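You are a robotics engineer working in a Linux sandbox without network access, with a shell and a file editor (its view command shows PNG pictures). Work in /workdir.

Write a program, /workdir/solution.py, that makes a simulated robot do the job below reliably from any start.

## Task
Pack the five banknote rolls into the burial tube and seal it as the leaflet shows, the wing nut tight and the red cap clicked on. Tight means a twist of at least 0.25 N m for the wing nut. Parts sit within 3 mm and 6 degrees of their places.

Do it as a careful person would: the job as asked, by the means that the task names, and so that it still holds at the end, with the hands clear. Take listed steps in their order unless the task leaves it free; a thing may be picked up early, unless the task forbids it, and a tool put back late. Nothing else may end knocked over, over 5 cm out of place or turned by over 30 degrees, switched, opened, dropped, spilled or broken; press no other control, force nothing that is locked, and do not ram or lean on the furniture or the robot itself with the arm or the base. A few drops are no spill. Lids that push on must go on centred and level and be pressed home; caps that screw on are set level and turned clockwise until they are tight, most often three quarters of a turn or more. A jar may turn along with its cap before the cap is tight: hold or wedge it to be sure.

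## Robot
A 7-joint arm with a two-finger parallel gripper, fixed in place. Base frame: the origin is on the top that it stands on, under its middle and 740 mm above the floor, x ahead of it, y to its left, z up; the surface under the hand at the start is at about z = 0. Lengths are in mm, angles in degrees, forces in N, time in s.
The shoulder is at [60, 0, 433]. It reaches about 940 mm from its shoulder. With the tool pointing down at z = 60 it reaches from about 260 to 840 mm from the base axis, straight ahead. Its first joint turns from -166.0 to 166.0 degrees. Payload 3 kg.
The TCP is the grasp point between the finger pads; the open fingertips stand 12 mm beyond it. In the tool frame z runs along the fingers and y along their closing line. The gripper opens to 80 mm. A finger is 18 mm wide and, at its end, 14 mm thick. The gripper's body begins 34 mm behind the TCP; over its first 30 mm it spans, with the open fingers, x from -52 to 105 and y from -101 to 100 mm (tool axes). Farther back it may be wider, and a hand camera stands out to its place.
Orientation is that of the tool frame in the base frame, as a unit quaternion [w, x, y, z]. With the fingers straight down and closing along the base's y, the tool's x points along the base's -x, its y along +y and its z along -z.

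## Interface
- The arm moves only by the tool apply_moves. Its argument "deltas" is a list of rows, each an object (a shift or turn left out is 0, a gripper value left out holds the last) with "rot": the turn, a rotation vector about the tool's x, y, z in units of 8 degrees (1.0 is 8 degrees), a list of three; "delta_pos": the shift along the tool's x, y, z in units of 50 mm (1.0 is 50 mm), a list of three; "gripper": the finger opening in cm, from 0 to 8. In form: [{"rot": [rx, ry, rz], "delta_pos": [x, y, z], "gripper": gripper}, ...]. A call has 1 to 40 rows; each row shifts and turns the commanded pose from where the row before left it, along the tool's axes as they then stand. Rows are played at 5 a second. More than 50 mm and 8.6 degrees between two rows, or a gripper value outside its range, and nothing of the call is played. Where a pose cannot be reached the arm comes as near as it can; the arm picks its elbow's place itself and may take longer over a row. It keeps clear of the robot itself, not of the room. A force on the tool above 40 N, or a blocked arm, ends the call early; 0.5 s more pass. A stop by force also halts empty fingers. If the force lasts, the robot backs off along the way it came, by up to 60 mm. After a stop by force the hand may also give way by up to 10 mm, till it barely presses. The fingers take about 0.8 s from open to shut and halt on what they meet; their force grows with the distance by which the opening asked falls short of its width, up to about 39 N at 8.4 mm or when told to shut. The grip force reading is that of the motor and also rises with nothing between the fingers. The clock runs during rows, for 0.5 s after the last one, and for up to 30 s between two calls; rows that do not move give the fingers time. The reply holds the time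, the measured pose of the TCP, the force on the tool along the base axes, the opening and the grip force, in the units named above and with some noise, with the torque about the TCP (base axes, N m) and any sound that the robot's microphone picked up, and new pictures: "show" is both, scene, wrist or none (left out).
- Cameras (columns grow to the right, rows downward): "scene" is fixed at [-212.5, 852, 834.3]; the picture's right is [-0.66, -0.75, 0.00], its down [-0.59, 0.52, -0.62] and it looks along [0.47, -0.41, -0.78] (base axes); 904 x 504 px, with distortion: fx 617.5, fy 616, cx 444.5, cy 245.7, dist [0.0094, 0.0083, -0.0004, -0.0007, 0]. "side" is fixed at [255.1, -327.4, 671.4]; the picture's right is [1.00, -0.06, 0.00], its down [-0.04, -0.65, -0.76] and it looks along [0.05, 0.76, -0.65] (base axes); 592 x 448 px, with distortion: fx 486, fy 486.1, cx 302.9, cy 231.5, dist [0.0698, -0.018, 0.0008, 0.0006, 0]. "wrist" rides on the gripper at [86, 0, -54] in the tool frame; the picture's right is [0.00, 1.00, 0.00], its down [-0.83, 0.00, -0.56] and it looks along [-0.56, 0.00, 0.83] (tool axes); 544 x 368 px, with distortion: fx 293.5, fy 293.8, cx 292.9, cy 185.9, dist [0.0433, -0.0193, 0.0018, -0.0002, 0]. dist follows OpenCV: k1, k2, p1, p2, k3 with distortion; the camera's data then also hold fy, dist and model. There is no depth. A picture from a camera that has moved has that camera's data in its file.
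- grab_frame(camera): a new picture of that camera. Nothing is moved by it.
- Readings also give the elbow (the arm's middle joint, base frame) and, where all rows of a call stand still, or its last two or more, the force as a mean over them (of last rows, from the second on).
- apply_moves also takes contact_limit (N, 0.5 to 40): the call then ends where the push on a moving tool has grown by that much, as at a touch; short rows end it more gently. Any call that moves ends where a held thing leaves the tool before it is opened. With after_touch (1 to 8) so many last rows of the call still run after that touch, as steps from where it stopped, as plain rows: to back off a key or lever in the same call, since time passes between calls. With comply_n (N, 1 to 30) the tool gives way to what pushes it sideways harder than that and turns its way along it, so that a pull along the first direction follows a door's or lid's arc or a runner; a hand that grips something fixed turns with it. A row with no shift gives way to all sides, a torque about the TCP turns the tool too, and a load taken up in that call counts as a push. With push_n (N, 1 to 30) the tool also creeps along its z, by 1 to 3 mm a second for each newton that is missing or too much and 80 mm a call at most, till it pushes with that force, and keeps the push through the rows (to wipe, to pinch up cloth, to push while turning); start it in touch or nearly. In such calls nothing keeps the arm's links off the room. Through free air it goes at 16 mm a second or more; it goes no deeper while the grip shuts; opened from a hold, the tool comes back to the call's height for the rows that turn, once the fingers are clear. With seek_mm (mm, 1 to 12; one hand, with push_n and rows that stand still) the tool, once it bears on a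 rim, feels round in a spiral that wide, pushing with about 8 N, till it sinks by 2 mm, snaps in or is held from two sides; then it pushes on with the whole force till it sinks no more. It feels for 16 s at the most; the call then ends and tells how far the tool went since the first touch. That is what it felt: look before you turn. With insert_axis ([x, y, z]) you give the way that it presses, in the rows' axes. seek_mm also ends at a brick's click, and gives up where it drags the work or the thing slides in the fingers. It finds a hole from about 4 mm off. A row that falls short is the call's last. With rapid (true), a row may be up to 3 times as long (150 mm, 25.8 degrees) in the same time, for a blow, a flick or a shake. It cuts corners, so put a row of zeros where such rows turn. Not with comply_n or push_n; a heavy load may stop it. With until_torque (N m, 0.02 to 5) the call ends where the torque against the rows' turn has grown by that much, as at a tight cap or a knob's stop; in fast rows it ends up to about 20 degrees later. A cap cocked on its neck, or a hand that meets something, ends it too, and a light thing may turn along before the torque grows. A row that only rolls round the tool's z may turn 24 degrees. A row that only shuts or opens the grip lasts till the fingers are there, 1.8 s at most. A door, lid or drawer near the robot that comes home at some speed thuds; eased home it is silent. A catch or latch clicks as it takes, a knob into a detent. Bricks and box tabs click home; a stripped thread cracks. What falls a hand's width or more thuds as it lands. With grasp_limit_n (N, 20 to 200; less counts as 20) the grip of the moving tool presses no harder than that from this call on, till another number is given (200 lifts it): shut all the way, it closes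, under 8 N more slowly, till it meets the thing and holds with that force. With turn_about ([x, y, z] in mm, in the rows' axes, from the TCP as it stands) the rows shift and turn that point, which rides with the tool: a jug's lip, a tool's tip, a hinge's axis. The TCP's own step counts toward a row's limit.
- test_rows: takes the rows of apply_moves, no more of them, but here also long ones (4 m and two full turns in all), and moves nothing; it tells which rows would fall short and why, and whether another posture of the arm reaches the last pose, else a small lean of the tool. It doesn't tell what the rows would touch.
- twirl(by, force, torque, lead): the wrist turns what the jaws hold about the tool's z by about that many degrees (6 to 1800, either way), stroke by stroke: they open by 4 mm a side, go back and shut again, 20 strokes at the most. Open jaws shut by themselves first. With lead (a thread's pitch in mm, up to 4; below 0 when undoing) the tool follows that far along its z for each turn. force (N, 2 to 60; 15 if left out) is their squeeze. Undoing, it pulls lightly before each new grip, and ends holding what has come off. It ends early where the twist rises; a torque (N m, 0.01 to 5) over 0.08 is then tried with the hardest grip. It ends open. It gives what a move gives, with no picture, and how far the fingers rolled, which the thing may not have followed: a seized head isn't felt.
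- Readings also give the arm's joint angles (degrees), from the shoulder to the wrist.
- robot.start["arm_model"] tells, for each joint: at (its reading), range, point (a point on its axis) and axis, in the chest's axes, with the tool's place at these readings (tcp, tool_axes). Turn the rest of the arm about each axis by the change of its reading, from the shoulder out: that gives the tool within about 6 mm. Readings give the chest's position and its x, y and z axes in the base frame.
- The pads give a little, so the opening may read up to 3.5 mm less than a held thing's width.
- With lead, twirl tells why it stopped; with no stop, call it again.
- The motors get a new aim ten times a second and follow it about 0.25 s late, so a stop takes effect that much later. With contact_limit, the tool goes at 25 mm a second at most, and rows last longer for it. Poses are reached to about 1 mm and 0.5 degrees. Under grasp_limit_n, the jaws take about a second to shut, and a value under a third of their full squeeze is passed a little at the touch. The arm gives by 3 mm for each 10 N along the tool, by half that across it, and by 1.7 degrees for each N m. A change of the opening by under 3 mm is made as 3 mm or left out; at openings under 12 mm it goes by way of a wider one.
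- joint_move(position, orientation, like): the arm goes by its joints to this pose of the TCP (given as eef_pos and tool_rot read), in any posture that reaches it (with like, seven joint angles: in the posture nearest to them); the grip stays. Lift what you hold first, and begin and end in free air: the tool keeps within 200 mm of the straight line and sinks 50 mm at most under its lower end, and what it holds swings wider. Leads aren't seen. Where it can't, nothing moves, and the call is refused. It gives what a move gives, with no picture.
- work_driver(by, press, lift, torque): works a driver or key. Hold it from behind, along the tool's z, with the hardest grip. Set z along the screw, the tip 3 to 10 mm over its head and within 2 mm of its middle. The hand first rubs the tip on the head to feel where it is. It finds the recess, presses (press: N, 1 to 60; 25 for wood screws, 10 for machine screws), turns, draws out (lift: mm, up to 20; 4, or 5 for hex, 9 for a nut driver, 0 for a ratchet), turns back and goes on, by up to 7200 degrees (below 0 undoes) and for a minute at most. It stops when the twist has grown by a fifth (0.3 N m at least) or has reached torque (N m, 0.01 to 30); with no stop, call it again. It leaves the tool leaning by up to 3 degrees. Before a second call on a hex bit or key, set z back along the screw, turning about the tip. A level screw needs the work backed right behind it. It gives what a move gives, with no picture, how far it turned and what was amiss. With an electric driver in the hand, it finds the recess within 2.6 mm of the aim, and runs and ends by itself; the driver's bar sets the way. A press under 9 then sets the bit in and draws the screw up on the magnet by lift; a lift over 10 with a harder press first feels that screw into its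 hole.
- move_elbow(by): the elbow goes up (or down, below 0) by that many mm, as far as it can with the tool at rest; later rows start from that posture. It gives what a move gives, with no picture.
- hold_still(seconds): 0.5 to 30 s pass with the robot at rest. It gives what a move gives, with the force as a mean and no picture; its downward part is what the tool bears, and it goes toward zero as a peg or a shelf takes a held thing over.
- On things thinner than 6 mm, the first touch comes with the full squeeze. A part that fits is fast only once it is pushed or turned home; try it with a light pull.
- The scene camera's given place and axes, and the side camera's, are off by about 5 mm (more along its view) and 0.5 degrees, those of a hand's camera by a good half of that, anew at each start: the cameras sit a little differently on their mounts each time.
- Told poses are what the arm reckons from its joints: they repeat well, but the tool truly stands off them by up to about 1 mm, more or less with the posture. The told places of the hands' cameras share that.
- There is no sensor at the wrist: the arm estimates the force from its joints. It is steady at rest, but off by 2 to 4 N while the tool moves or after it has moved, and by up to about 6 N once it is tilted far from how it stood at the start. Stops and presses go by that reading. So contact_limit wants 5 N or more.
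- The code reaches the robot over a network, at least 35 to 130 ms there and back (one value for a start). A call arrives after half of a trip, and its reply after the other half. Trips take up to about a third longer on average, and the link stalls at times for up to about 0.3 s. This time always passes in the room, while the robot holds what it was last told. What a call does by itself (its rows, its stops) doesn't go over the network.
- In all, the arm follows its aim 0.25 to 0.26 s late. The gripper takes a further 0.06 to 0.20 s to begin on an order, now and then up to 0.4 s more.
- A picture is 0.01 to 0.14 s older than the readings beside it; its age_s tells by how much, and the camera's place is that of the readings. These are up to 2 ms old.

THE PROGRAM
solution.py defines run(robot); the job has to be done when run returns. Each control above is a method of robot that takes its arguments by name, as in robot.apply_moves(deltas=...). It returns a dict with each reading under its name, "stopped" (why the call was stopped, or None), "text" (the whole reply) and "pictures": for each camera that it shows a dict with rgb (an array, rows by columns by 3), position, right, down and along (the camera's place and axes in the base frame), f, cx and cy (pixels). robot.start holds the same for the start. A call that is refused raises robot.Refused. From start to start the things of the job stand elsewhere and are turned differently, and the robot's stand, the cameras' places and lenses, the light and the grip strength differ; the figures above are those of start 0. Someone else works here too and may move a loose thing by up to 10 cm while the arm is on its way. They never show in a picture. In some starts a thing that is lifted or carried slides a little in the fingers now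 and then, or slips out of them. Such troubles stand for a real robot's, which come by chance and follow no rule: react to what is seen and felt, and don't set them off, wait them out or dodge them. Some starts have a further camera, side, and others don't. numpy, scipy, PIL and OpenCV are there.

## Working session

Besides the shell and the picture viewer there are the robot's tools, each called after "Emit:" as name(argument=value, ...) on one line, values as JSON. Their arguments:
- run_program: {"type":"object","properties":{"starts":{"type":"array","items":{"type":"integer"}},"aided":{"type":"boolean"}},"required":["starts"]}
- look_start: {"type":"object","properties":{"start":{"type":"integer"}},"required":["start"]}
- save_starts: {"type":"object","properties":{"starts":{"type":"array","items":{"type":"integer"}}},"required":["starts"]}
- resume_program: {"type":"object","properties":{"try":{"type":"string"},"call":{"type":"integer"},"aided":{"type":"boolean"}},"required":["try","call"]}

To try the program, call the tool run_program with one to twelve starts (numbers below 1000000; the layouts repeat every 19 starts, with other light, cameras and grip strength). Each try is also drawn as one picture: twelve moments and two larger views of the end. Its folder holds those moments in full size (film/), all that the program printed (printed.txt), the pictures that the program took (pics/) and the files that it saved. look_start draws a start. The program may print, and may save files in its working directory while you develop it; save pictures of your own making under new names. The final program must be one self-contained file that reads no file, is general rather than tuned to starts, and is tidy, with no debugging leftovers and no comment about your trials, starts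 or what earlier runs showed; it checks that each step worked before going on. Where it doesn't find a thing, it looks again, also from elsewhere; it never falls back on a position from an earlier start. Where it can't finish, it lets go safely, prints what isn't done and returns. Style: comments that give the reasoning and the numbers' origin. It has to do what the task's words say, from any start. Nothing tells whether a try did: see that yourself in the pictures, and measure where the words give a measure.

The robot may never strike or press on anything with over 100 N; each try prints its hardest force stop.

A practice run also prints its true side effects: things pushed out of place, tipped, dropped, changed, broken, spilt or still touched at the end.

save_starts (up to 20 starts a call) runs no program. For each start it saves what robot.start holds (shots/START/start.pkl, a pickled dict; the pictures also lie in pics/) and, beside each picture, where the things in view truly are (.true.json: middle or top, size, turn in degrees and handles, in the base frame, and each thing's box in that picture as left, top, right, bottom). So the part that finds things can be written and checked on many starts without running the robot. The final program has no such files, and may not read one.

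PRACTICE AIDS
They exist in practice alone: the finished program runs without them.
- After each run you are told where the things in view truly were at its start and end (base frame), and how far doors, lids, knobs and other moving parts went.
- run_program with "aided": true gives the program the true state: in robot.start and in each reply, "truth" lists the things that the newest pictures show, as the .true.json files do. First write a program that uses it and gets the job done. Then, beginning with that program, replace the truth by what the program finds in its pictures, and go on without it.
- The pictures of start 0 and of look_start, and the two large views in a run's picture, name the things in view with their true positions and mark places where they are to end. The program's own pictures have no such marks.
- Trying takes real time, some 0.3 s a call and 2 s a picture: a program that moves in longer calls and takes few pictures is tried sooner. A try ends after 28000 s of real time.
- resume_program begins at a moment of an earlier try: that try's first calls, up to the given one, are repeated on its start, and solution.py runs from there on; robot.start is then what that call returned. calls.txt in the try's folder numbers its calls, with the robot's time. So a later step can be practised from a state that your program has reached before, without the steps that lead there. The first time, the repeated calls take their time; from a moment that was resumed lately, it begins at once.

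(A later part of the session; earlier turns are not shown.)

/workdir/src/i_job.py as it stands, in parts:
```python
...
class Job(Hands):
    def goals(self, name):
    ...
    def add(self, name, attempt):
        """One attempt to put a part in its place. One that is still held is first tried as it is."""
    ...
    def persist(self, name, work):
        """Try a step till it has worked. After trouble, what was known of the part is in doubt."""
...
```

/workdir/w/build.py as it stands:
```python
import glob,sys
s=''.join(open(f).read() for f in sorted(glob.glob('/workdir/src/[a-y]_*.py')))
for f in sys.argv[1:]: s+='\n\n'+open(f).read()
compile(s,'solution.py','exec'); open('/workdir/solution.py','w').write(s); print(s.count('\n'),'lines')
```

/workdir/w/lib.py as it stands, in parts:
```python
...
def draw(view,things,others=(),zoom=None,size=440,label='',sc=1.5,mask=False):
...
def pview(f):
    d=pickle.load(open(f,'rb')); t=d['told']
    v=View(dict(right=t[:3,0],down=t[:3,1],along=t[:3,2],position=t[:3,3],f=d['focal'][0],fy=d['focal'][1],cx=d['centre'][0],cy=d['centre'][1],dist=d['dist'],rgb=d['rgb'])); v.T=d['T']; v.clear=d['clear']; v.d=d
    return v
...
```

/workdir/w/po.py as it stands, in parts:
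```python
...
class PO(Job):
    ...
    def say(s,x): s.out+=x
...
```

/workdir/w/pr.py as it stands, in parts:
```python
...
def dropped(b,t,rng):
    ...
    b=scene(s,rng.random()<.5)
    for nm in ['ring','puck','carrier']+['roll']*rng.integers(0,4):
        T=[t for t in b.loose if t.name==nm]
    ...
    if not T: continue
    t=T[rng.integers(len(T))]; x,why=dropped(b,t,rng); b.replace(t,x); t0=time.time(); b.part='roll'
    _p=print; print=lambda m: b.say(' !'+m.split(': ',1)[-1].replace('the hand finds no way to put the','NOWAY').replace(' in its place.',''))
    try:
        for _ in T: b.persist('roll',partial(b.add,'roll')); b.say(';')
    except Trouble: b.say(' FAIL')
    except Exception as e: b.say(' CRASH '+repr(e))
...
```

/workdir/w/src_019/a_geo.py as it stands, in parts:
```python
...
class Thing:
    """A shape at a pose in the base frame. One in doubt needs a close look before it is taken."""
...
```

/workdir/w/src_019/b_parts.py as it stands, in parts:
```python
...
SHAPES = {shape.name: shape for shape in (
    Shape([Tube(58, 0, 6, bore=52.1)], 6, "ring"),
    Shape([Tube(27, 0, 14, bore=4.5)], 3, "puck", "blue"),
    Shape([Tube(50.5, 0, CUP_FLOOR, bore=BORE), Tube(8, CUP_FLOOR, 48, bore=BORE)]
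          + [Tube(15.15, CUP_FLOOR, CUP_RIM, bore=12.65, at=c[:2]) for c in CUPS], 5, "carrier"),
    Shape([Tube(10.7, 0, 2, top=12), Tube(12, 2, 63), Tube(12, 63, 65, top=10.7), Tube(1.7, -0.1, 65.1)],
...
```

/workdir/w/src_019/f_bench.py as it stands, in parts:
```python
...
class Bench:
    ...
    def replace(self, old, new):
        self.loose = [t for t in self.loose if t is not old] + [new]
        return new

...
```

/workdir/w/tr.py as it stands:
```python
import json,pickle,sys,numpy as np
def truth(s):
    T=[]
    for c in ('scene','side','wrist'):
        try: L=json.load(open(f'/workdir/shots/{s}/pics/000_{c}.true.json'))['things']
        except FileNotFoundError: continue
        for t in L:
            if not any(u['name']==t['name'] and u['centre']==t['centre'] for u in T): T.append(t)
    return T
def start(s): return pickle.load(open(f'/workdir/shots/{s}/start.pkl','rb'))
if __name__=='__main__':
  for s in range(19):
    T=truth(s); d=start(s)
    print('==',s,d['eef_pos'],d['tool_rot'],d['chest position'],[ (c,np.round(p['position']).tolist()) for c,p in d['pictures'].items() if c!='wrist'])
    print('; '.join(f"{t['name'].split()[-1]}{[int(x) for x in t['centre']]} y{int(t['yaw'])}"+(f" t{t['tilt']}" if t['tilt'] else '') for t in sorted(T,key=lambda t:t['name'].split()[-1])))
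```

```bash
cd /workdir && export OMP_NUM_THREADS=1 OPENBLAS_NUM_THREADS=1 && cat w/t9.py | head -30; python3 - <<'E'
s=open('/workdir/w/pr.py').read()
a=s.index("    for nm in ['ring'"); z=s.index("t0=time.time(); b.part")
s=s[:a]+"""    b.robot.Refused=KeyError; T=[t for t in b.loose if t.name=='roll']
    if not T: continue
    t=T[rng.integers(len(T))]
    for nm in ['ring','puck','carrier']+['roll']*4: b.built.append(Thing(SHAPES[nm],b.goals(nm)[0].T))
    b.loose=[o for o in b.loose if o is t or o.name not in ('ring','puck','carrier','roll')]; T=[t]
    x,why=dropped(b,t,rng); b.replace(t,x); """+s[z:]
s=s.replace("for _ in T: b.persist('roll',partial(b.add,'roll')); b.say(';')","b.add('roll',0)").replace("except Trouble: b.say(' FAIL')","except Trouble as e: b.say(' FAIL '+str(e)[:25])")
open('/workdir/w/pr.py','w').write(s)
E
(timeout 560 python3 w/pr.py 1 6 > w/o1.txt 2>&1 &); timeout 560 python3 w/pr.py 2 6 > w/o2.txt 2>&1; sleep 5; cat w/o1.txt w/o2.txt | wc -l; cat w/o1.txt w/o2.txt | grep -v "^[0-9]* [ft]" | head; cat w/o1.txt w/o2.txt | grep "FAIL\|CRASH\|!" | cut -c1-200; grep -c RE w/o1.txt w/o2.txt
```

```text
exec(open('/workdir/w/lib.py').read())
def bench(s):
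    class R: start=tr.start(s)
    b=Bench(R); T=tr.truth(s)
    f=[t for t in T if 'foot' in t['name']][0]; b.lay_out(pose(spin(2,f['yaw']+90),f['centre'][:2]+[0])@shift([-30,0,0]))
    for t in T:
        n=t['name'].split()[-1]
        if n in SHAPES:
            R_=spin(2,t['yaw']+90*(n=='carrier'))@spin(0,-t['tilt'] if t['tilt']>45 else 0); sh=SHAPES[n]
            th=Thing(sh,pose(R_,t['centre']-R_@sh.middle)); lo=th.skin[:,2].min()
            b.loose.append(th.moved(shift(Z*(min((0,8,14),key=lambda z:abs(z-lo))-lo))))
    return b
if __name__=='__main__':
  FALL=dict(ring=25,puck=80,carrier=30)
  for s in map(int,sys.argv[1:]):
    b=bench(s); o=f'{s}: '
    for name in ['ring','puck','carrier']+['roll']*5+['pipe','lid','washer','nut','cap']:
        C=[t for t in b.loose if t.name==name]
        if not C: continue
        th=max(C,key=lambda t:tilt_of(t.T)); t0=time.time()
        if name=='roll':
            car=b.built[2]; goals=[Goal(car.T@shift(c+Z*4),18,(0,11)) for c in CUPS if gap(put(car.T,c+Z*30)[None],b.built[3:])>0]
        else: goals=[Goal(b.foot.T@turn(Z*a)@shift(Z*SEATS[name]),ROD_TIP-SEATS[name],(0,FALL.get(name,3)),peek=True) for a in (range(0,180,15) if name=='nut' else [0])]
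        p=best_transfer(th,goals,b.things(th),b.arm.q); b.loose.remove(th)
        if p:
            h,a,l=p; b.built.append(Thing(th.shape,l.goal.T)); fall=(l.tool@inv(h.T))[2,3]-l.goal.T[2,3]
            o+=f'{name}{"L"*int(tilt_of(th.T)>45)} {h.lean} c{a.cost:.0f}/{l.cost:.0f} f{fall:.0f} {time.time()-t0:.0f}s; '
        else: b.built.append(Thing(th.shape,goals[0].T)); o+=f'{name}{"L"*int(tilt_of(th.T)>45)} NONE; '
    print(o,flush=True)
181
12 free [256. 295.  12.] r727 h87 []  FAIL the hand finds no way to  T1
0 free [-35. 425.  12.] r953 h-10 []  FAIL the hand finds no way to  T1
0 touch [-283.  605.   12.] r1090 h-175 [['WALLS']]  FAIL the hand finds no way to  T0
7 free [311. 301.  12.] r996 h97 []  FAIL the hand finds no way to  T0
0 free [216. 484.  12.] r1088 h-61 []  FAIL the hand finds no way to  T1
1 touch [258. 228.  12.] r693 h-169 [['LEAFLET']]  FAIL the hand finds no way to  T0
7 free [209. 273.  12.] r921 h-113 []  FAIL the hand finds no way to  T1
0 free [ 39. 499.  12.] r1036 h130 []  FAIL the hand finds no way to  T0
7 free [234. 330.  12.] r976 h-88 []  FAIL the hand finds no way to  T1
16 touch [339. 259.  12.] r759 h60 [['WALLS']]  FAIL the hand finds no way to  T0
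17 touch [284. 242.  12.] r746 h-132 [['LEAFLET']]  FAIL the hand finds no way to  T0
8 free [285. 321.  12.] r926 h-85 []  FAIL the hand finds no way to  T0
11 touch [211. 240.  12.] r674 h-140 [['LEAFLET']]  FAIL the hand finds no way to  T0
w/o1.txt:26
w/o2.txt:26
```

```bash
cd /workdir && cat w/mos.py; python3 - <<'E'
import glob,re,pickle,sys
exec(open('/workdir/w/lib.py').read())
ims=[]
for d in sorted(glob.glob('runs/020_*'))+sorted(glob.glob('runs/019_*'))[:6]:
    L=[l for l in open(d+'/log.txt') if 'examined washer' in l]
    for l in L[1:2]:
        n=int(l.split()[0][1:]); v=pview(f'{d}/p{n:03d}_examined.pkl'); t=Thing(SHAPES['washer'],v.d['found'])
        ims.append(draw(v,[],zoom=t,size=200,label=d[-2:]))
cv2.imwrite('w/m.png',np.vstack([np.hstack(ims[i:i+6]) for i in range(0,len(ims)-5,6)]))
E
```

```text
import cv2,sys,glob,numpy as np
def mos(files,out,cols=3,sc=1.0,crop=None,gain=True):
    ims=[]
    for f in files:
        im=cv2.imread(f) if isinstance(f,str) else f
        if crop: im=im[crop[1]:crop[3],crop[0]:crop[2]]
        im=cv2.resize(im,None,fx=sc,fy=sc,interpolation=cv2.INTER_CUBIC)
        if gain: im=(255*(im/255.)**.7).astype(np.uint8)
        if isinstance(f,str): cv2.putText(im,f.split('/')[-1][:-4],(3,14),0,.5,(0,255,255),1)
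        ims.append(im)
    h=max(i.shape[0] for i in ims); w=max(i.shape[1] for i in ims)
    rows=(len(ims)+cols-1)//cols
    M=np.zeros((rows*h,cols*w,3),np.uint8)
    for k,i in enumerate(ims): M[k//cols*h:k//cols*h+i.shape[0],k%cols*w:k%cols*w+i.shape[1]]=i
    cv2.imwrite(out,M)
if __name__=='__main__':
    import argparse
    p=argparse.ArgumentParser(); p.add_argument('f',nargs='+'); p.add_argument('-c',type=int,default=3); p.add_argument('-s',type=float,default=1); p.add_argument('-o',default='/workdir/w/m.png'); p.add_argument('-r',type=int,nargs=4)
    a=p.parse_args(); mos(a.f,a.o,a.c,a.s,a.r)
```

View /workdir/w/m.png

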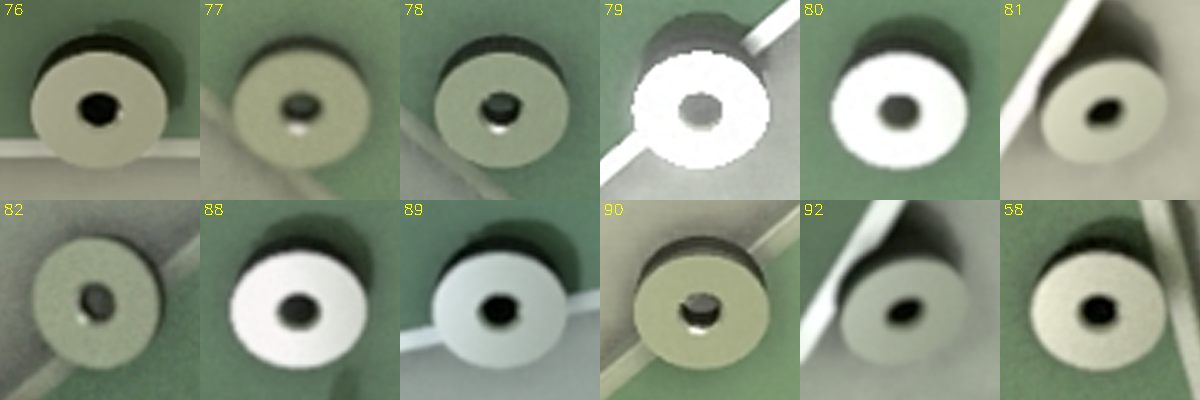

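```bash
cd /workdir && export OMP_NUM_THREADS=1 OPENBLAS_NUM_THREADS=1 && sed -i 's/    class R: start=tr.start(s)/    class R: start=tr.start(s); Refused=KeyError/' w/t9.py && python3 w/po.py 16 11 && python3 w/build.py w/dev.py
```

```text
Traceback (most recent call last):
  File "/workdir/w/po.py", line 60, in <module>
    s=int(a.rstrip('f')); b=scene(s,a.endswith('f')); b.jitter=float(os.environ.get('J',0)); t0=time.time(); print(a,play(b),f'T{time.time()-t0:.0f}',flush=True)
                                                                                                                     ~~~~^^^
  File "/workdir/w/po.py", line 51, in play
    try: b.persist(name,work)
         ~~~~~~~~~^^^^^^^^^^^
  File "/workdir/src/i_job.py", line 332, in persist
    if work(attempt):
       ~~~~^^^^^^^^^
  File "/workdir/src/i_job.py", line 209, in square_carrier
    self.watch_carrier(self.look_at(self.built[2].middle, 260))
                       ~~~~~~~~~~~~^^^^^^^^^^^^^^^^^^^^^^^^^^^
  File "/workdir/src/f_bench.py", line 90, in look_at
    return self.look()
           ~~~~~~~~~^^
  File "/workdir/src/f_bench.py", line 64, in look
    self.arm.move(rest=1, loaded=True, show="wrist", **options)
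    ~~~~~~~~~~~~~^^^^^^^^^^^^^^^^^^^^^^^^^^^^^^^^^^^^^^^^^^^^^^
  File "/workdir/src/c_arm.py", line 256, in move
    reply = self.note(self.robot.apply_moves(deltas=rows[first:first + 40], **options, **extra))
                      ^^^^^^^^^^^^^^^^^^^^^^
AttributeError: type object 'R' has no attribute 'apply_moves'
```

Emit:
run_program(starts=[95,96,97,98,99,100,101,102,103,104,105,111], aided=true)

```text
start 95: the program ran to its end; ended at 7 s after 3 calls; force stops 0; side effects: none; picture: runs/022_start95/film.png
truly, at the start (base frame, mm): seal ring middle [388.0, 560.0, 17.0], turned -90.0 degrees; drying puck middle [218.0, 470.0, 15.0], turned -90.0 degrees; roll carrier middle [240.0, 570.0, 32.0], turned -90.0 degrees; orange banknote roll middle [397.0, 734.0, 41.0], turned 163.0 degrees; orange banknote roll middle [265.0, 740.0, 41.0], turned 0.0 degrees; orange banknote roll middle [318.0, 695.0, 41.0], turned -90.0 degrees; orange banknote roll middle [293.0, 787.0, 12.0], turned -174.0 degrees; orange banknote roll middle [123.0, 728.0, 12.0], turned -90.0 degrees; drain pipe middle [388.0, 240.0, 63.0], turned -90.0 degrees; tube lid middle [240.0, 225.0, 24.0], turned -90.0 degrees; sealing washer middle [393.0, 69.0, 13.0], turned -176.0 degrees; wing nut middle [322.0, 56.0, 19.0], turned -107.0 degrees; rod cap middle [450.0, 111.0, 16.0], turned -165.0 degrees; burial tube leaflet middle [583.0, 400.0, 133.0], turned -90.0 degrees; tube foot middle [348.0, 400.0, 101.0], turned -90.0 degrees; green parts board middle [318.0, 400.0, 8.0], turned -90.0 degrees
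truly, at the end (base frame, mm): seal ring middle [388.0, 560.0, 17.0], turned -90.0 degrees; drying puck middle [218.0, 470.0, 15.0], turned -90.0 degrees; roll carrier middle [240.0, 570.0, 32.0], turned -90.0 degrees; orange banknote roll middle [397.0, 734.0, 41.0], turned 163.0 degrees; orange banknote roll middle [265.0, 740.0, 41.0], turned 0.0 degrees; orange banknote roll middle [318.0, 695.0, 41.0], turned -90.0 degrees; orange banknote roll middle [293.0, 787.0, 12.0], turned -174.0 degrees; orange banknote roll middle [123.0, 728.0, 12.0], turned -90.0 degrees; drain pipe middle [388.0, 240.0, 63.0], turned -90.0 degrees; tube lid middle [240.0, 225.0, 24.0], turned -90.0 degrees; sealing washer middle [393.0, 69.0, 13.0], turned -176.0 degrees; wing nut middle [322.0, 56.0, 19.0], turned -107.0 degrees; rod cap middle [450.0, 111.0, 16.0], turned -165.0 degrees; backup drive box middle [128.0, -352.0, 16.0], turned -90.0 degrees; tube foot middle [348.0, 400.0, 101.0], turned -90.0 degrees; green parts board middle [318.0, 400.0, 8.0], turned -90.0 degrees
the puck is not where it was clock: 7.2
eef_pos: [221.9, 21.6, 154.6]
tool_rot: [-0.313, -0.246, 0.914, -0.084]
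force: [-2.0, -0.9, -2.1]
mean force: [-2.02, -0.84, -2.08]
torque: [-0.05, -0.34, 0.03]
width: 80.0
grasp_force: 0.0
joint angles: [117.9, 49.0, -73.1, 167.7, 54.6, 64.2, -51.5]
elbow: [11.1, 261.9, 622.1]
joints allow a turn about the tool's z of: [180.0, -200.0]
chest position: [-0.2, -0.0, 432.9]
chest axes: [[1.0, 0.0, 0.0], [0.0, 1.0, 0.0], [0.0, 0.0, 1.0]]

start 96: the program ran to its end; ended at 9 s after 4 calls; force stops 0; side effects: none; picture: runs/022_start96/film.png
truly, at the start (base frame, mm): seal ring middle [352.0, -197.0, 17.0], turned -135.0 degrees; drying puck middle [168.0, -153.0, 15.0], turned 51.0 degrees; roll carrier middle [255.0, -85.0, 32.0], turned -135.0 degrees; orange banknote roll middle [493.0, -231.0, 12.0], turned -140.0 degrees; orange banknote roll middle [437.0, -91.0, 41.0], turned -135.0 degrees; orange banknote roll middle [568.0, -177.0, 12.0], turned -133.0 degrees; orange banknote roll middle [255.0, 81.0, 12.0], turned -131.0 degrees; orange banknote roll middle [420.0, -16.0, 41.0], turned 52.0 degrees; drain pipe middle [96.0, -444.0, 63.0], turned -43.0 degrees; tube lid middle [11.0, -329.0, 24.0], turned -135.0 degrees; sealing washer middle [69.0, -563.0, 13.0], turned 126.0 degrees; wing nut middle [-23.0, -498.0, 19.0], turned 91.0 degrees; rod cap middle [-58.0, -566.0, 8.0], turned 1.0 degrees; burial tube leaflet middle [377.0, -447.0, 133.0], turned -135.0 degrees; tube foot middle [211.0, -281.0, 101.0], turned -135.0 degrees; green parts board middle [189.0, -260.0, 8.0], turned -135.0 degrees
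truly, at the end (base frame, mm): seal ring middle [352.0, -197.0, 17.0], turned -135.0 degrees; drying puck middle [168.0, -153.0, 15.0], turned 51.0 degrees; roll carrier middle [255.0, -85.0, 32.0], turned -135.0 degrees; orange banknote roll middle [493.0, -231.0, 12.0], turned -140.0 degrees; orange banknote roll middle [437.0, -91.0, 41.0], turned -135.0 degrees; orange banknote roll middle [568.0, -177.0, 12.0], turned -133.0 degrees; orange banknote roll middle [255.0, 81.0, 12.0], turned -131.0 degrees; orange banknote roll middle [420.0, -16.0, 41.0], turned 52.0 degrees; drain pipe middle [96.0, -444.0, 63.0], turned -43.0 degrees; tube lid middle [11.0, -329.0, 24.0], turned -135.0 degrees; sealing washer middle [69.0, -563.0, 13.0], turned 126.0 degrees; wing nut middle [-23.0, -498.0, 19.0], turned 91.0 degrees; rod cap middle [-58.0, -566.0, 8.0], turned 1.0 degrees; green parts board middle [189.0, -260.0, 8.0], turned -135.0 degrees; tube foot middle [211.0, -281.0, 101.0], turned -135.0 degrees
the puck is not where it was clock: 9.1
eef_pos: [222.0, 22.0, 154.9]
tool_rot: [-0.314, -0.245, 0.913, -0.083]
force: [2.7, 0.8, 0.0]
mean force: [2.72, 0.79, -0.01]
torque: [0.21, 0.34, 0.11]
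width: 80.2
grasp_force: 0.1
joint angles: [-62.0, -49.5, 106.8, 167.6, 54.9, 64.8, -51.8]
elbow: [9.9, 263.0, 620.1]
joints allow a turn about the tool's z of: [180.0, -200.0]
chest position: [0.1, 0.1, 432.8]
chest axes: [[1.0, 0.0, 0.0], [0.0, 1.0, 0.0], [0.0, 0.0, 1.0]]

start 97: the program ran to its end; ended at 7 s after 3 calls; force stops 0; side effects: none; picture: runs/022_start97/film.png
truly, at the start (base frame, mm): seal ring middle [388.0, 110.0, 17.0], turned -90.0 degrees; drying puck middle [241.0, -5.0, 15.0], turned -16.0 degrees; roll carrier middle [240.0, 120.0, 32.0], turned -90.0 degrees; orange banknote roll middle [270.0, 298.0, 41.0], turned 28.0 degrees; orange banknote roll middle [480.0, 310.0, 33.0], turned 94.0 degrees; orange banknote roll middle [501.0, 216.0, 12.0], turned 90.0 degrees; orange banknote roll middle [402.0, 288.0, 41.0], turned 91.0 degrees; orange banknote roll middle [184.0, 289.0, 41.0], turned 159.0 degrees; drain pipe middle [388.0, -210.0, 63.0], turned -90.0 degrees; tube lid middle [240.0, -225.0, 24.0], turned -90.0 degrees; sealing washer middle [443.0, -315.0, 13.0], turned 73.0 degrees; wing nut middle [204.0, -411.0, 11.0], turned 14.0 degrees; rod cap middle [464.0, -373.0, 16.0], turned -102.0 degrees; burial tube leaflet middle [583.0, -50.0, 133.0], turned -90.0 degrees; tube foot middle [348.0, -50.0, 101.0], turned -90.0 degrees; green parts board middle [318.0, -50.0, 8.0], turned -90.0 degrees
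truly, at the end (base frame, mm): seal ring middle [388.0, 110.0, 17.0], turned -90.0 degrees; drying puck middle [241.0, -5.0, 15.0], turned -16.0 degrees; roll carrier middle [240.0, 120.0, 32.0], turned -90.0 degrees; orange banknote roll middle [270.0, 298.0, 41.0], turned 28.0 degrees; orange banknote roll middle [480.0, 310.0, 33.0], turned 94.0 degrees; orange banknote roll middle [501.0, 216.0, 12.0], turned 90.0 degrees; orange banknote roll middle [402.0, 288.0, 41.0], turned 91.0 degrees; orange banknote roll middle [184.0, 289.0, 41.0], turned 159.0 degrees; drain pipe middle [388.0, -210.0, 63.0], turned -90.0 degrees; tube lid middle [240.0, -225.0, 24.0], turned -90.0 degrees; sealing washer middle [443.0, -315.0, 13.0], turned 73.0 degrees; wing nut middle [204.0, -411.0, 11.0], turned 14.0 degrees; rod cap middle [464.0, -373.0, 16.0], turned -102.0 degrees; green parts board middle [318.0, -50.0, 8.0], turned -90.0 degrees; tube foot middle [348.0, -50.0, 101.0], turned -90.0 degrees; burial tube leaflet middle [583.0, -50.0, 133.0], turned -90.0 degrees
the puck is not where it was clock: 7.3
eef_pos: [221.8, 22.0, 155.0]
tool_rot: [-0.316, -0.244, 0.913, -0.084]
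force: [0.3, -0.4, -1.0]
mean force: [0.38, -0.45, -1.05]
torque: [0.18, 0.14, 0.05]
width: 80.1
grasp_force: 0.0
joint angles: [117.8, 49.2, -73.1, 167.6, 54.5, 64.6, -51.4]
elbow: [11.0, 262.3, 621.2]
joints allow a turn about the tool's z of: [180.0, -200.0]
chest position: [-0.1, 0.1, 433.0]
chest axes: [[1.0, 0.0, 0.0], [0.0, 1.0, 0.0], [0.0, 0.0, 1.0]]

start 98: the program ran to its end; ended at 7 s after 3 calls; force stops 0; side effects: none; picture: runs/022_start98/film.png
truly, at the start (base frame, mm): seal ring middle [388.0, 210.0, 17.0], turned -90.0 degrees; drying puck middle [236.0, 10.0, 15.0], turned -41.0 degrees; roll carrier middle [240.0, 220.0, 32.0], turned -90.0 degrees; orange banknote roll middle [509.0, 302.0, 12.0], turned 90.0 degrees; orange banknote roll middle [357.0, 386.0, 41.0], turned -147.0 degrees; orange banknote roll middle [294.0, 370.0, 41.0], turned -90.0 degrees; orange banknote roll middle [180.0, 371.0, 41.0], turned 57.0 degrees; orange banknote roll middle [240.0, 393.0, 41.0], turned 44.0 degrees; drain pipe middle [388.0, -110.0, 63.0], turned -90.0 degrees; tube lid middle [240.0, -125.0, 24.0], turned -90.0 degrees; sealing washer middle [290.0, -297.0, 13.0], turned -118.0 degrees; wing nut middle [197.0, -329.0, 8.0], turned 13.0 degrees; rod cap middle [433.0, -293.0, 16.0], turned 170.0 degrees; burial tube leaflet middle [583.0, 50.0, 133.0], turned -90.0 degrees; tube foot middle [348.0, 50.0, 101.0], turned -90.0 degrees; green parts board middle [318.0, 50.0, 8.0], turned -90.0 degrees
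truly, at the end (base frame, mm): seal ring middle [388.0, 210.0, 17.0], turned -90.0 degrees; drying puck middle [236.0, 10.0, 15.0], turned -41.0 degrees; roll carrier middle [240.0, 220.0, 32.0], turned -90.0 degrees; orange banknote roll middle [509.0, 302.0, 12.0], turned 90.0 degrees; orange banknote roll middle [357.0, 386.0, 41.0], turned -147.0 degrees; orange banknote roll middle [294.0, 370.0, 41.0], turned -90.0 degrees; orange banknote roll middle [180.0, 371.0, 41.0], turned 57.0 degrees; orange banknote roll middle [240.0, 393.0, 41.0], turned 44.0 degrees; drain pipe middle [388.0, -110.0, 63.0], turned -90.0 degrees; tube lid middle [240.0, -125.0, 24.0], turned -90.0 degrees; sealing washer middle [290.0, -297.0, 13.0], turned -118.0 degrees; wing nut middle [197.0, -329.0, 8.0], turned 13.0 degrees; rod cap middle [433.0, -293.0, 16.0], turned 170.0 degrees; green parts board middle [318.0, 50.0, 8.0], turned -90.0 degrees; tube foot middle [348.0, 50.0, 101.0], turned -90.0 degrees; burial tube leaflet middle [583.0, 50.0, 133.0], turned -90.0 degrees
the puck is not where it was clock: 7.1
eef_pos: [222.1, 22.2, 155.0]
tool_rot: [-0.316, -0.244, 0.913, -0.084]
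force: [2.9, 1.0, -0.6]
mean force: [2.83, 0.93, -0.67]
torque: [-0.34, 0.19, -0.24]
width: 79.9
grasp_force: 0.0
joint angles: [117.6, 49.0, -73.0, 167.5, 54.3, 64.5, -51.3]
elbow: [12.0, 261.9, 621.8]
joints allow a turn about the tool's z of: [180.0, -200.0]
chest position: [0.2, -0.0, 433.0]
chest axes: [[1.0, 0.0, 0.0], [0.0, 1.0, 0.0], [0.0, 0.0, 1.0]]

start 99: the program ran to its end; ended at 5 s after 1 calls; force stops 1, the hardest at 200 N; side effects: tube foot is still touched; picture: runs/022_start99/film.png
truly, at the start (base frame, mm): seal ring middle [388.0, 160.0, 17.0], turned -90.0 degrees; drying puck middle [226.0, -51.0, 15.0], turned 175.0 degrees; roll carrier middle [240.0, 170.0, 32.0], turned -90.0 degrees; orange banknote roll middle [286.0, 392.0, 12.0], turned -8.0 degrees; orange banknote roll middle [373.0, 295.0, 41.0], turned -90.0 degrees; orange banknote roll middle [318.0, 295.0, 41.0], turned -90.0 degrees; orange banknote roll middle [361.0, 349.0, 41.0], turned -147.0 degrees; orange banknote roll middle [377.0, 398.0, 12.0], turned 2.0 degrees; drain pipe middle [375.0, -185.0, 63.0], turned 9.0 degrees; tube lid middle [240.0, -175.0, 24.0], turned -90.0 degrees; sealing washer middle [387.0, -295.0, 13.0], turned -113.0 degrees; wing nut middle [495.0, -330.0, 9.0], turned 85.0 degrees; rod cap middle [209.0, -385.0, 7.0], turned -1.0 degrees; burial tube leaflet middle [583.0, 0.0, 133.0], turned -90.0 degrees; tube foot middle [348.0, 0.0, 101.0], turned -90.0 degrees; green parts board middle [318.0, 0.0, 8.0], turned -90.0 degrees
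truly, at the end (base frame, mm): seal ring middle [388.0, 160.0, 17.0], turned -90.0 degrees; drying puck middle [226.0, -51.0, 15.0], turned 175.0 degrees; roll carrier middle [240.0, 170.0, 32.0], turned -90.0 degrees; orange banknote roll middle [286.0, 392.0, 12.0], turned -8.0 degrees; orange banknote roll middle [373.0, 295.0, 41.0], turned -90.0 degrees; orange banknote roll middle [318.0, 295.0, 41.0], turned -90.0 degrees; orange banknote roll middle [361.0, 349.0, 41.0], turned -147.0 degrees; orange banknote roll middle [377.0, 398.0, 12.0], turned 2.0 degrees; drain pipe middle [375.0, -185.0, 63.0], turned 9.0 degrees; tube lid middle [240.0, -175.0, 24.0], turned -90.0 degrees; sealing washer middle [387.0, -295.0, 13.0], turned -113.0 degrees; wing nut middle [495.0, -330.0, 9.0], turned 85.0 degrees; rod cap middle [209.0, -385.0, 7.0], turned -1.0 degrees; tube foot middle [347.0, 1.0, 101.0], turned -90.0 degrees; green parts board middle [318.0, 0.0, 8.0], turned -90.0 degrees; burial tube leaflet middle [583.0, 0.0, 133.0], turned -90.0 degrees
the arm was stopped on its way (the force on the tool passed its limit at 200 N (the readings are from after the stop); the commanded pose is now the measured one) clock: 4.5
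eef_pos: [328.3, 83.5, 187.4]
tool_rot: [-0.203, -0.148, 0.955, 0.155]
force: [-1.0, -1.4, 3.5]
torque: [-0.27, -0.04, -0.06]
width: 80.0
grasp_force: 0.0
joint angles: [-48.2, 1.4, 57.5, 161.0, 23.8, 44.8, -29.0]
elbow: [147.0, 7.9, 748.2]
chest position: [-0.2, 0.0, 433.1]
chest axes: [[1.0, 0.0001, 0.0], [-0.0001, 1.0, 0.0], [0.0, 0.0, 1.0]]
stops so far: 1, the hardest at 200 N
stopped: the force on the tool passed its limit at 200 N (the readings are from after the stop); the commanded pose is now the measured one

start 100: the program ran to its end; ended at 11 s after 4 calls; force stops 0; side effects: none; picture: runs/022_start100/film.png
truly, at the start (base frame, mm): seal ring middle [387.0, -161.0, 17.0], turned -135.0 degrees; drying puck middle [221.0, -122.0, 15.0], turned -139.0 degrees; roll carrier middle [290.0, -50.0, 32.0], turned -135.0 degrees; orange banknote roll middle [503.0, -141.0, 41.0], turned 40.0 degrees; orange banknote roll middle [520.0, 45.0, 12.0], turned 136.0 degrees; orange banknote roll middle [602.0, -133.0, 12.0], turned -131.0 degrees; orange banknote roll middle [393.0, 90.0, 41.0], turned -39.0 degrees; orange banknote roll middle [516.0, -41.0, 41.0], turned -118.0 degrees; drain pipe middle [175.0, -368.0, 63.0], turned 38.0 degrees; tube lid middle [46.0, -293.0, 24.0], turned -135.0 degrees; sealing washer middle [-116.0, -397.0, 9.0], turned 60.0 degrees; wing nut middle [98.0, -551.0, 19.0], turned 125.0 degrees; rod cap middle [13.0, -504.0, 16.0], turned -154.0 degrees; burial tube leaflet middle [412.0, -412.0, 133.0], turned -135.0 degrees; tube foot middle [246.0, -246.0, 101.0], turned -135.0 degrees; address label middle [-268.0, -781.0, 75.0], turned -135.0 degrees
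truly, at the end (base frame, mm): seal ring middle [387.0, -161.0, 17.0], turned -135.0 degrees; drying puck middle [221.0, -122.0, 15.0], turned -139.0 degrees; roll carrier middle [290.0, -50.0, 32.0], turned -135.0 degrees; orange banknote roll middle [503.0, -141.0, 41.0], turned 40.0 degrees; orange banknote roll middle [520.0, 45.0, 12.0], turned 136.0 degrees; orange banknote roll middle [602.0, -133.0, 12.0], turned -131.0 degrees; orange banknote roll middle [393.0, 90.0, 41.0], turned -39.0 degrees; orange banknote roll middle [516.0, -41.0, 41.0], turned -118.0 degrees; drain pipe middle [175.0, -368.0, 63.0], turned 38.0 degrees; tube lid middle [46.0, -293.0, 24.0], turned -135.0 degrees; sealing washer middle [-116.0, -397.0, 9.0], turned 60.0 degrees; wing nut middle [98.0, -551.0, 19.0], turned 125.0 degrees; rod cap middle [13.0, -504.0, 16.0], turned -154.0 degrees; green parts board middle [225.0, -225.0, 8.0], turned -135.0 degrees; tube foot middle [246.0, -246.0, 101.0], turned -135.0 degrees
the puck is not where it was clock: 10.5
eef_pos: [222.6, 22.2, 155.4]
tool_rot: [-0.313, -0.245, 0.914, -0.083]
force: [-0.8, -0.7, -0.6]
mean force: [-0.74, -0.69, -0.68]
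torque: [0.11, -0.34, -0.03]
width: 80.0
grasp_force: 0.0
joint angles: [-64.2, -42.6, 106.3, 168.4, 49.3, 59.3, -47.6]
elbow: [30.9, 242.1, 650.0]
joints allow a turn about the tool's z of: [180.0, -200.0]
chest position: [-0.0, -0.1, 432.9]
chest axes: [[1.0, 0.0, 0.0], [0.0, 1.0, 0.0], [0.0, 0.0, 1.0]]

start 101: the program ran to its end; ended at 8 s after 3 calls; force stops 0; side effects: none; picture: runs/022_start101/film.png
truly, at the start (base frame, mm): seal ring middle [388.0, 210.0, 17.0], turned -90.0 degrees; drying puck middle [218.0, 120.0, 15.0], turned -90.0 degrees; roll carrier middle [240.0, 220.0, 32.0], turned -90.0 degrees; orange banknote roll middle [465.0, 385.0, 41.0], turned 9.0 degrees; orange banknote roll middle [373.0, 345.0, 41.0], turned -90.0 degrees; orange banknote roll middle [320.0, 382.0, 41.0], turned 22.0 degrees; orange banknote roll middle [262.0, 377.0, 41.0], turned 33.0 degrees; orange banknote roll middle [170.0, 345.0, 41.0], turned 18.0 degrees; drain pipe middle [388.0, -121.0, 63.0], turned -139.0 degrees; tube lid middle [240.0, -125.0, 24.0], turned -90.0 degrees; sealing washer middle [262.0, -305.0, 11.0], turned 112.0 degrees; wing nut middle [441.0, -285.0, 19.0], turned 178.0 degrees; rod cap middle [317.0, -297.0, 15.0], turned 17.0 degrees; burial tube leaflet middle [583.0, 50.0, 133.0], turned -90.0 degrees; tube foot middle [348.0, 50.0, 101.0], turned -90.0 degrees; green parts board middle [318.0, 50.0, 8.0], turned -90.0 degrees
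truly, at the end (base frame, mm): seal ring middle [388.0, 210.0, 17.0], turned -90.0 degrees; drying puck middle [218.0, 120.0, 15.0], turned -90.0 degrees; roll carrier middle [240.0, 220.0, 32.0], turned -90.0 degrees; orange banknote roll middle [465.0, 385.0, 41.0], turned 9.0 degrees; orange banknote roll middle [373.0, 345.0, 41.0], turned -90.0 degrees; orange banknote roll middle [320.0, 382.0, 41.0], turned 22.0 degrees; orange banknote roll middle [262.0, 377.0, 41.0], turned 33.0 degrees; orange banknote roll middle [170.0, 345.0, 41.0], turned 18.0 degrees; drain pipe middle [388.0, -121.0, 63.0], turned -139.0 degrees; tube lid middle [240.0, -125.0, 24.0], turned -90.0 degrees; sealing washer middle [262.0, -305.0, 11.0], turned 112.0 degrees; wing nut middle [441.0, -285.0, 19.0], turned 178.0 degrees; rod cap middle [317.0, -297.0, 15.0], turned 17.0 degrees; green parts board middle [318.0, 50.0, 8.0], turned -90.0 degrees; tube foot middle [348.0, 50.0, 101.0], turned -90.0 degrees; burial tube leaflet middle [583.0, 50.0, 133.0], turned -90.0 degrees
the puck is not where it was clock: 7.5
eef_pos: [221.9, 22.1, 155.0]
tool_rot: [-0.314, -0.246, 0.913, -0.082]
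force: [-0.3, 1.2, 1.2]
mean force: [-0.37, 1.21, 1.2]
torque: [-0.11, -0.2, 0.15]
width: 80.0
grasp_force: 0.0
joint angles: [117.8, 49.1, -73.2, 167.6, 54.6, 64.6, -51.6]
elbow: [10.9, 261.9, 622.1]
joints allow a turn about the tool's z of: [180.0, -200.0]
chest position: [0.0, 0.1, 432.9]
chest axes: [[1.0, 0.0, 0.0], [0.0, 1.0, 0.0], [0.0, 0.0, 1.0]]

start 102: the program ran to its end; ended at 7 s after 3 calls; force stops 0; side effects: none; picture: runs/022_start102/film.png
truly, at the start (base frame, mm): seal ring middle [388.0, 560.0, 17.0], turned -90.0 degrees; drying puck middle [233.0, 464.0, 15.0], turned -40.0 degrees; roll carrier middle [240.0, 570.0, 32.0], turned -90.0 degrees; orange banknote roll middle [425.0, 729.0, 41.0], turned 170.0 degrees; orange banknote roll middle [455.0, 661.0, 41.0], turned -3.0 degrees; orange banknote roll middle [295.0, 737.0, 41.0], turned 123.0 degrees; orange banknote roll middle [132.0, 699.0, 12.0], turned -91.0 degrees; orange banknote roll middle [215.0, 801.0, 12.0], turned 0.0 degrees; drain pipe middle [388.0, 240.0, 63.0], turned -90.0 degrees; tube lid middle [240.0, 225.0, 24.0], turned -90.0 degrees; sealing washer middle [386.0, 47.0, 11.0], turned 30.0 degrees; wing nut middle [450.0, 39.0, 14.0], turned -110.0 degrees; rod cap middle [293.0, 60.0, 16.0], turned -101.0 degrees; tube foot middle [348.0, 400.0, 101.0], turned -90.0 degrees; green parts board middle [318.0, 400.0, 8.0], turned -90.0 degrees; burial tube leaflet middle [583.0, 400.0, 133.0], turned -90.0 degrees
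truly, at the end (base frame, mm): seal ring middle [388.0, 560.0, 17.0], turned -90.0 degrees; drying puck middle [233.0, 464.0, 15.0], turned -40.0 degrees; roll carrier middle [240.0, 570.0, 32.0], turned -90.0 degrees; orange banknote roll middle [425.0, 729.0, 41.0], turned 170.0 degrees; orange banknote roll middle [455.0, 661.0, 41.0], turned -3.0 degrees; orange banknote roll middle [295.0, 737.0, 41.0], turned 123.0 degrees; orange banknote roll middle [132.0, 699.0, 12.0], turned -91.0 degrees; orange banknote roll middle [215.0, 801.0, 12.0], turned 0.0 degrees; drain pipe middle [388.0, 240.0, 63.0], turned -90.0 degrees; tube lid middle [240.0, 225.0, 24.0], turned -90.0 degrees; sealing washer middle [386.0, 47.0, 11.0], turned 30.0 degrees; wing nut middle [450.0, 39.0, 14.0], turned -110.0 degrees; rod cap middle [293.0, 60.0, 16.0], turned -101.0 degrees; jewellery box middle [233.0, -307.0, 20.0], turned -90.0 degrees; address label middle [363.0, -342.0, 75.0], turned -90.0 degrees; backup drive box middle [128.0, -352.0, 16.0], turned -90.0 degrees
the puck is not where it was clock: 7.4
eef_pos: [222.3, 21.5, 155.2]
tool_rot: [-0.315, -0.245, 0.913, -0.086]
force: [2.4, 0.0, -0.6]
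mean force: [2.29, -0.05, -0.65]
torque: [-0.09, 0.04, -0.28]
width: 80.0
grasp_force: 0.2
joint angles: [117.8, 49.1, -73.1, 167.6, 54.3, 64.5, -51.2]
elbow: [11.0, 262.0, 621.8]
joints allow a turn about the tool's z of: [180.0, -200.0]
chest position: [0.0, -0.1, 432.9]
chest axes: [[1.0, 0.0, 0.0], [0.0, 1.0, 0.0], [0.0, 0.0, 1.0]]

start 103: the program ran to its end; ended at 8 s after 3 calls; force stops 0; side effects: none; picture: runs/022_start103/film.png
truly, at the start (base frame, mm): seal ring middle [388.0, 460.0, 17.0], turned -90.0 degrees; drying puck middle [218.0, 370.0, 15.0], turned -90.0 degrees; roll carrier middle [240.0, 470.0, 32.0], turned -90.0 degrees; orange banknote roll middle [124.0, 622.0, 12.0], turned 91.0 degrees; orange banknote roll middle [508.0, 555.0, 12.0], turned -92.0 degrees; orange banknote roll middle [370.0, 649.0, 41.0], turned 121.0 degrees; orange banknote roll middle [300.0, 643.0, 41.0], turned -22.0 degrees; orange banknote roll middle [478.0, 660.0, 33.0], turned 29.0 degrees; drain pipe middle [388.0, 140.0, 63.0], turned -90.0 degrees; tube lid middle [240.0, 125.0, 24.0], turned -90.0 degrees; sealing washer middle [370.0, 5.0, 13.0], turned 135.0 degrees; wing nut middle [442.0, 52.0, 19.0], turned 3.0 degrees; rod cap middle [349.0, -49.0, 16.0], turned -1.0 degrees; burial tube leaflet middle [583.0, 300.0, 133.0], turned -90.0 degrees; tube foot middle [348.0, 300.0, 101.0], turned -90.0 degrees; green parts board middle [318.0, 300.0, 8.0], turned -90.0 degrees
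truly, at the end (base frame, mm): seal ring middle [388.0, 460.0, 17.0], turned -90.0 degrees; drying puck middle [218.0, 370.0, 15.0], turned -90.0 degrees; roll carrier middle [240.0, 470.0, 32.0], turned -90.0 degrees; orange banknote roll middle [124.0, 622.0, 12.0], turned 91.0 degrees; orange banknote roll middle [508.0, 555.0, 12.0], turned -92.0 degrees; orange banknote roll middle [370.0, 649.0, 41.0], turned 121.0 degrees; orange banknote roll middle [300.0, 643.0, 41.0], turned -22.0 degrees; orange banknote roll middle [478.0, 660.0, 33.0], turned 29.0 degrees; drain pipe middle [388.0, 140.0, 63.0], turned -90.0 degrees; tube lid middle [240.0, 125.0, 24.0], turned -90.0 degrees; sealing washer middle [370.0, 5.0, 13.0], turned 135.0 degrees; wing nut middle [442.0, 52.0, 19.0], turned 3.0 degrees; rod cap middle [349.0, -49.0, 16.0], turned -1.0 degrees; green parts board middle [318.0, 300.0, 8.0], turned -90.0 degrees; tube foot middle [348.0, 300.0, 101.0], turned -90.0 degrees; jewellery box middle [233.0, -407.0, 20.0], turned -90.0 degrees
the puck is not where it was clock: 7.7
eef_pos: [221.8, 21.8, 155.0]
tool_rot: [-0.316, -0.245, 0.913, -0.085]
force: [-1.3, 0.5, 0.5]
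mean force: [-1.26, 0.39, 0.59]
torque: [-0.05, -0.1, 0.01]
width: 80.0
grasp_force: 0.1
joint angles: [117.8, 49.2, -73.0, 167.5, 54.3, 64.6, -51.2]
elbow: [11.0, 262.2, 621.0]
joints allow a turn about the tool's z of: [180.0, -200.0]
chest position: [-0.0, 0.1, 432.8]
chest axes: [[1.0, 0.0, 0.0], [0.0, 1.0, 0.0], [0.0, 0.0, 1.0]]

start 104: the program ran to its end; ended at 8 s after 3 calls; force stops 0; side effects: none; picture: runs/022_start104/film.png
truly, at the start (base frame, mm): seal ring middle [388.0, 160.0, 17.0], turned -90.0 degrees; drying puck middle [218.0, 70.0, 15.0], turned -90.0 degrees; roll carrier middle [240.0, 170.0, 32.0], turned -90.0 degrees; orange banknote roll middle [367.0, 341.0, 41.0], turned 82.0 degrees; orange banknote roll middle [191.0, 340.0, 41.0], turned 172.0 degrees; orange banknote roll middle [448.0, 342.0, 41.0], turned -77.0 degrees; orange banknote roll middle [312.0, 400.0, 12.0], turned 177.0 degrees; orange banknote roll middle [208.0, 295.0, 41.0], turned -90.0 degrees; drain pipe middle [395.0, -186.0, 63.0], turned 11.0 degrees; tube lid middle [240.0, -175.0, 24.0], turned -90.0 degrees; sealing washer middle [313.0, -338.0, 13.0], turned -41.0 degrees; wing nut middle [366.0, -327.0, 19.0], turned 89.0 degrees; rod cap middle [466.0, -304.0, 16.0], turned 128.0 degrees; burial tube leaflet middle [583.0, 0.0, 133.0], turned -90.0 degrees; tube foot middle [348.0, 0.0, 101.0], turned -90.0 degrees; green parts board middle [318.0, 0.0, 8.0], turned -90.0 degrees
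truly, at the end (base frame, mm): seal ring middle [388.0, 160.0, 17.0], turned -90.0 degrees; drying puck middle [218.0, 70.0, 15.0], turned -90.0 degrees; roll carrier middle [240.0, 170.0, 32.0], turned -90.0 degrees; orange banknote roll middle [367.0, 341.0, 41.0], turned 82.0 degrees; orange banknote roll middle [191.0, 340.0, 41.0], turned 172.0 degrees; orange banknote roll middle [448.0, 342.0, 41.0], turned -77.0 degrees; orange banknote roll middle [312.0, 400.0, 12.0], turned 177.0 degrees; orange banknote roll middle [208.0, 295.0, 41.0], turned -90.0 degrees; drain pipe middle [395.0, -186.0, 63.0], turned 11.0 degrees; tube lid middle [240.0, -175.0, 24.0], turned -90.0 degrees; sealing washer middle [313.0, -338.0, 13.0], turned -41.0 degrees; wing nut middle [366.0, -327.0, 19.0], turned 89.0 degrees; rod cap middle [466.0, -304.0, 16.0], turned 128.0 degrees; green parts board middle [318.0, 0.0, 8.0], turned -90.0 degrees; tube foot middle [348.0, 0.0, 101.0], turned -90.0 degrees; burial tube leaflet middle [583.0, 0.0, 133.0], turned -90.0 degrees
the puck is not where it was clock: 7.5
eef_pos: [221.9, 21.8, 155.1]
tool_rot: [-0.314, -0.244, 0.914, -0.085]
force: [1.3, -1.1, -1.1]
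mean force: [1.22, -1.04, -1.07]
torque: [0.17, -0.09, 0.2]
width: 79.9
grasp_force: 0.0
joint angles: [117.8, 49.2, -73.0, 167.6, 54.5, 64.5, -51.2]
elbow: [11.1, 262.0, 620.9]
joints allow a turn about the tool's z of: [180.0, -200.0]
chest position: [0.2, -0.0, 432.9]
chest axes: [[1.0, 0.0, 0.0], [0.0, 1.0, 0.0], [0.0, 0.0, 1.0]]

start 105: the program ran to its end; ended at 9 s after 3 calls; force stops 0; side effects: none; picture: runs/022_start105/film.png
truly, at the start (base frame, mm): seal ring middle [458.0, -91.0, 17.0], turned -135.0 degrees; drying puck middle [247.0, -79.0, 15.0], turned -154.0 degrees; roll carrier middle [361.0, 21.0, 32.0], turned -135.0 degrees; orange banknote roll middle [681.0, 22.0, 12.0], turned 134.0 degrees; orange banknote roll middle [532.0, 49.0, 41.0], turned -78.0 degrees; orange banknote roll middle [598.0, 29.0, 41.0], turned 97.0 degrees; orange banknote roll middle [593.0, 106.0, 12.0], turned -44.0 degrees; orange banknote roll middle [470.0, 152.0, 41.0], turned 124.0 degrees; drain pipe middle [232.0, -317.0, 63.0], turned -135.0 degrees; tube lid middle [117.0, -223.0, 24.0], turned -135.0 degrees; sealing washer middle [134.0, -458.0, 13.0], turned -147.0 degrees; wing nut middle [-24.0, -297.0, 19.0], turned 8.0 degrees; rod cap middle [60.0, -373.0, 16.0], turned 163.0 degrees; burial tube leaflet middle [483.0, -341.0, 133.0], turned -135.0 degrees; tube foot middle [317.0, -175.0, 101.0], turned -135.0 degrees; green parts board middle [296.0, -154.0, 8.0], turned -135.0 degrees
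truly, at the end (base frame, mm): seal ring middle [458.0, -91.0, 17.0], turned -135.0 degrees; drying puck middle [247.0, -79.0, 15.0], turned -154.0 degrees; roll carrier middle [361.0, 21.0, 32.0], turned -135.0 degrees; orange banknote roll middle [681.0, 22.0, 12.0], turned 134.0 degrees; orange banknote roll middle [532.0, 49.0, 41.0], turned -78.0 degrees; orange banknote roll middle [598.0, 29.0, 41.0], turned 97.0 degrees; orange banknote roll middle [593.0, 106.0, 12.0], turned -44.0 degrees; orange banknote roll middle [470.0, 152.0, 41.0], turned 124.0 degrees; drain pipe middle [232.0, -317.0, 63.0], turned -135.0 degrees; tube lid middle [117.0, -223.0, 24.0], turned -135.0 degrees; sealing washer middle [134.0, -458.0, 13.0], turned -147.0 degrees; wing nut middle [-24.0, -297.0, 19.0], turned 8.0 degrees; rod cap middle [60.0, -373.0, 16.0], turned 163.0 degrees; green parts board middle [296.0, -154.0, 8.0], turned -135.0 degrees; tube foot middle [317.0, -175.0, 101.0], turned -135.0 degrees; burial tube leaflet middle [483.0, -341.0, 133.0], turned -135.0 degrees
the puck is not where it was clock: 9.3
eef_pos: [222.0, 22.2, 154.9]
tool_rot: [-0.315, -0.244, 0.913, -0.084]
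force: [-0.6, 0.0, 0.9]
mean force: [-0.64, 0.03, 0.95]
torque: [0.12, -0.16, -0.12]
width: 80.0
grasp_force: 0.0
joint angles: [-64.6, -42.5, 106.6, 168.3, 49.1, 59.4, -47.3]
elbow: [32.8, 241.9, 649.8]
joints allow a turn about the tool's z of: [180.0, -200.0]
chest position: [0.1, 0.2, 433.1]
chest axes: [[1.0, 0.0, 0.0], [0.0, 1.0, 0.0], [0.0, 0.0, 1.0]]

start 111: the program ran to its end; ended at 16 s after 9 calls; force stops 0; side effects: tube puck is still touched; picture: runs/022_start111/film.png
truly, at the start (base frame, mm): seal ring middle [388.0, 110.0, 17.0], turned -90.0 degrees; drying puck middle [218.0, 20.0, 15.0], turned -90.0 degrees; roll carrier middle [240.0, 120.0, 32.0], turned -90.0 degrees; orange banknote roll middle [461.0, 275.0, 41.0], turned 17.0 degrees; orange banknote roll middle [465.0, 229.0, 41.0], turned 133.0 degrees; orange banknote roll middle [331.0, 333.0, 12.0], turned 179.0 degrees; orange banknote roll middle [283.0, 338.0, 12.0], turned 178.0 degrees; orange banknote roll middle [206.0, 341.0, 12.0], turned 177.0 degrees; drain pipe middle [366.0, -183.0, 63.0], turned -90.0 degrees; tube lid middle [240.0, -225.0, 24.0], turned -90.0 degrees; sealing washer middle [197.0, -411.0, 9.0], turned 156.0 degrees; wing nut middle [223.0, -356.0, 19.0], turned 15.0 degrees; rod cap middle [435.0, -395.0, 16.0], turned 26.0 degrees; burial tube leaflet middle [583.0, -50.0, 133.0], turned -90.0 degrees; tube foot middle [348.0, -50.0, 101.0], turned -90.0 degrees; green parts board middle [318.0, -50.0, 8.0], turned -90.0 degrees
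truly, at the end (base frame, mm): seal ring middle [388.0, 110.0, 17.0], turned -90.0 degrees; drying puck middle [218.0, 21.0, 141.0], turned -90.0 degrees; roll carrier middle [240.0, 120.0, 32.0], turned -90.0 degrees; orange banknote roll middle [461.0, 275.0, 41.0], turned 17.0 degrees; orange banknote roll middle [465.0, 229.0, 41.0], turned 133.0 degrees; orange banknote roll middle [331.0, 333.0, 12.0], turned 179.0 degrees; orange banknote roll middle [283.0, 338.0, 12.0], turned 178.0 degrees; orange banknote roll middle [206.0, 341.0, 12.0], turned 177.0 degrees; drain pipe middle [366.0, -183.0, 63.0], turned -90.0 degrees; tube lid middle [240.0, -225.0, 24.0], turned -90.0 degrees; sealing washer middle [197.0, -411.0, 9.0], turned 156.0 degrees; wing nut middle [223.0, -356.0, 19.0], turned 15.0 degrees; rod cap middle [436.0, -394.0, 15.0], turned 10.0 degrees; green parts board middle [318.0, -50.0, 8.0], turned -90.0 degrees; tube foot middle [348.0, -50.0, 101.0], turned -90.0 degrees; burial tube leaflet middle [583.0, -50.0, 133.0], turned -90.0 degrees
```

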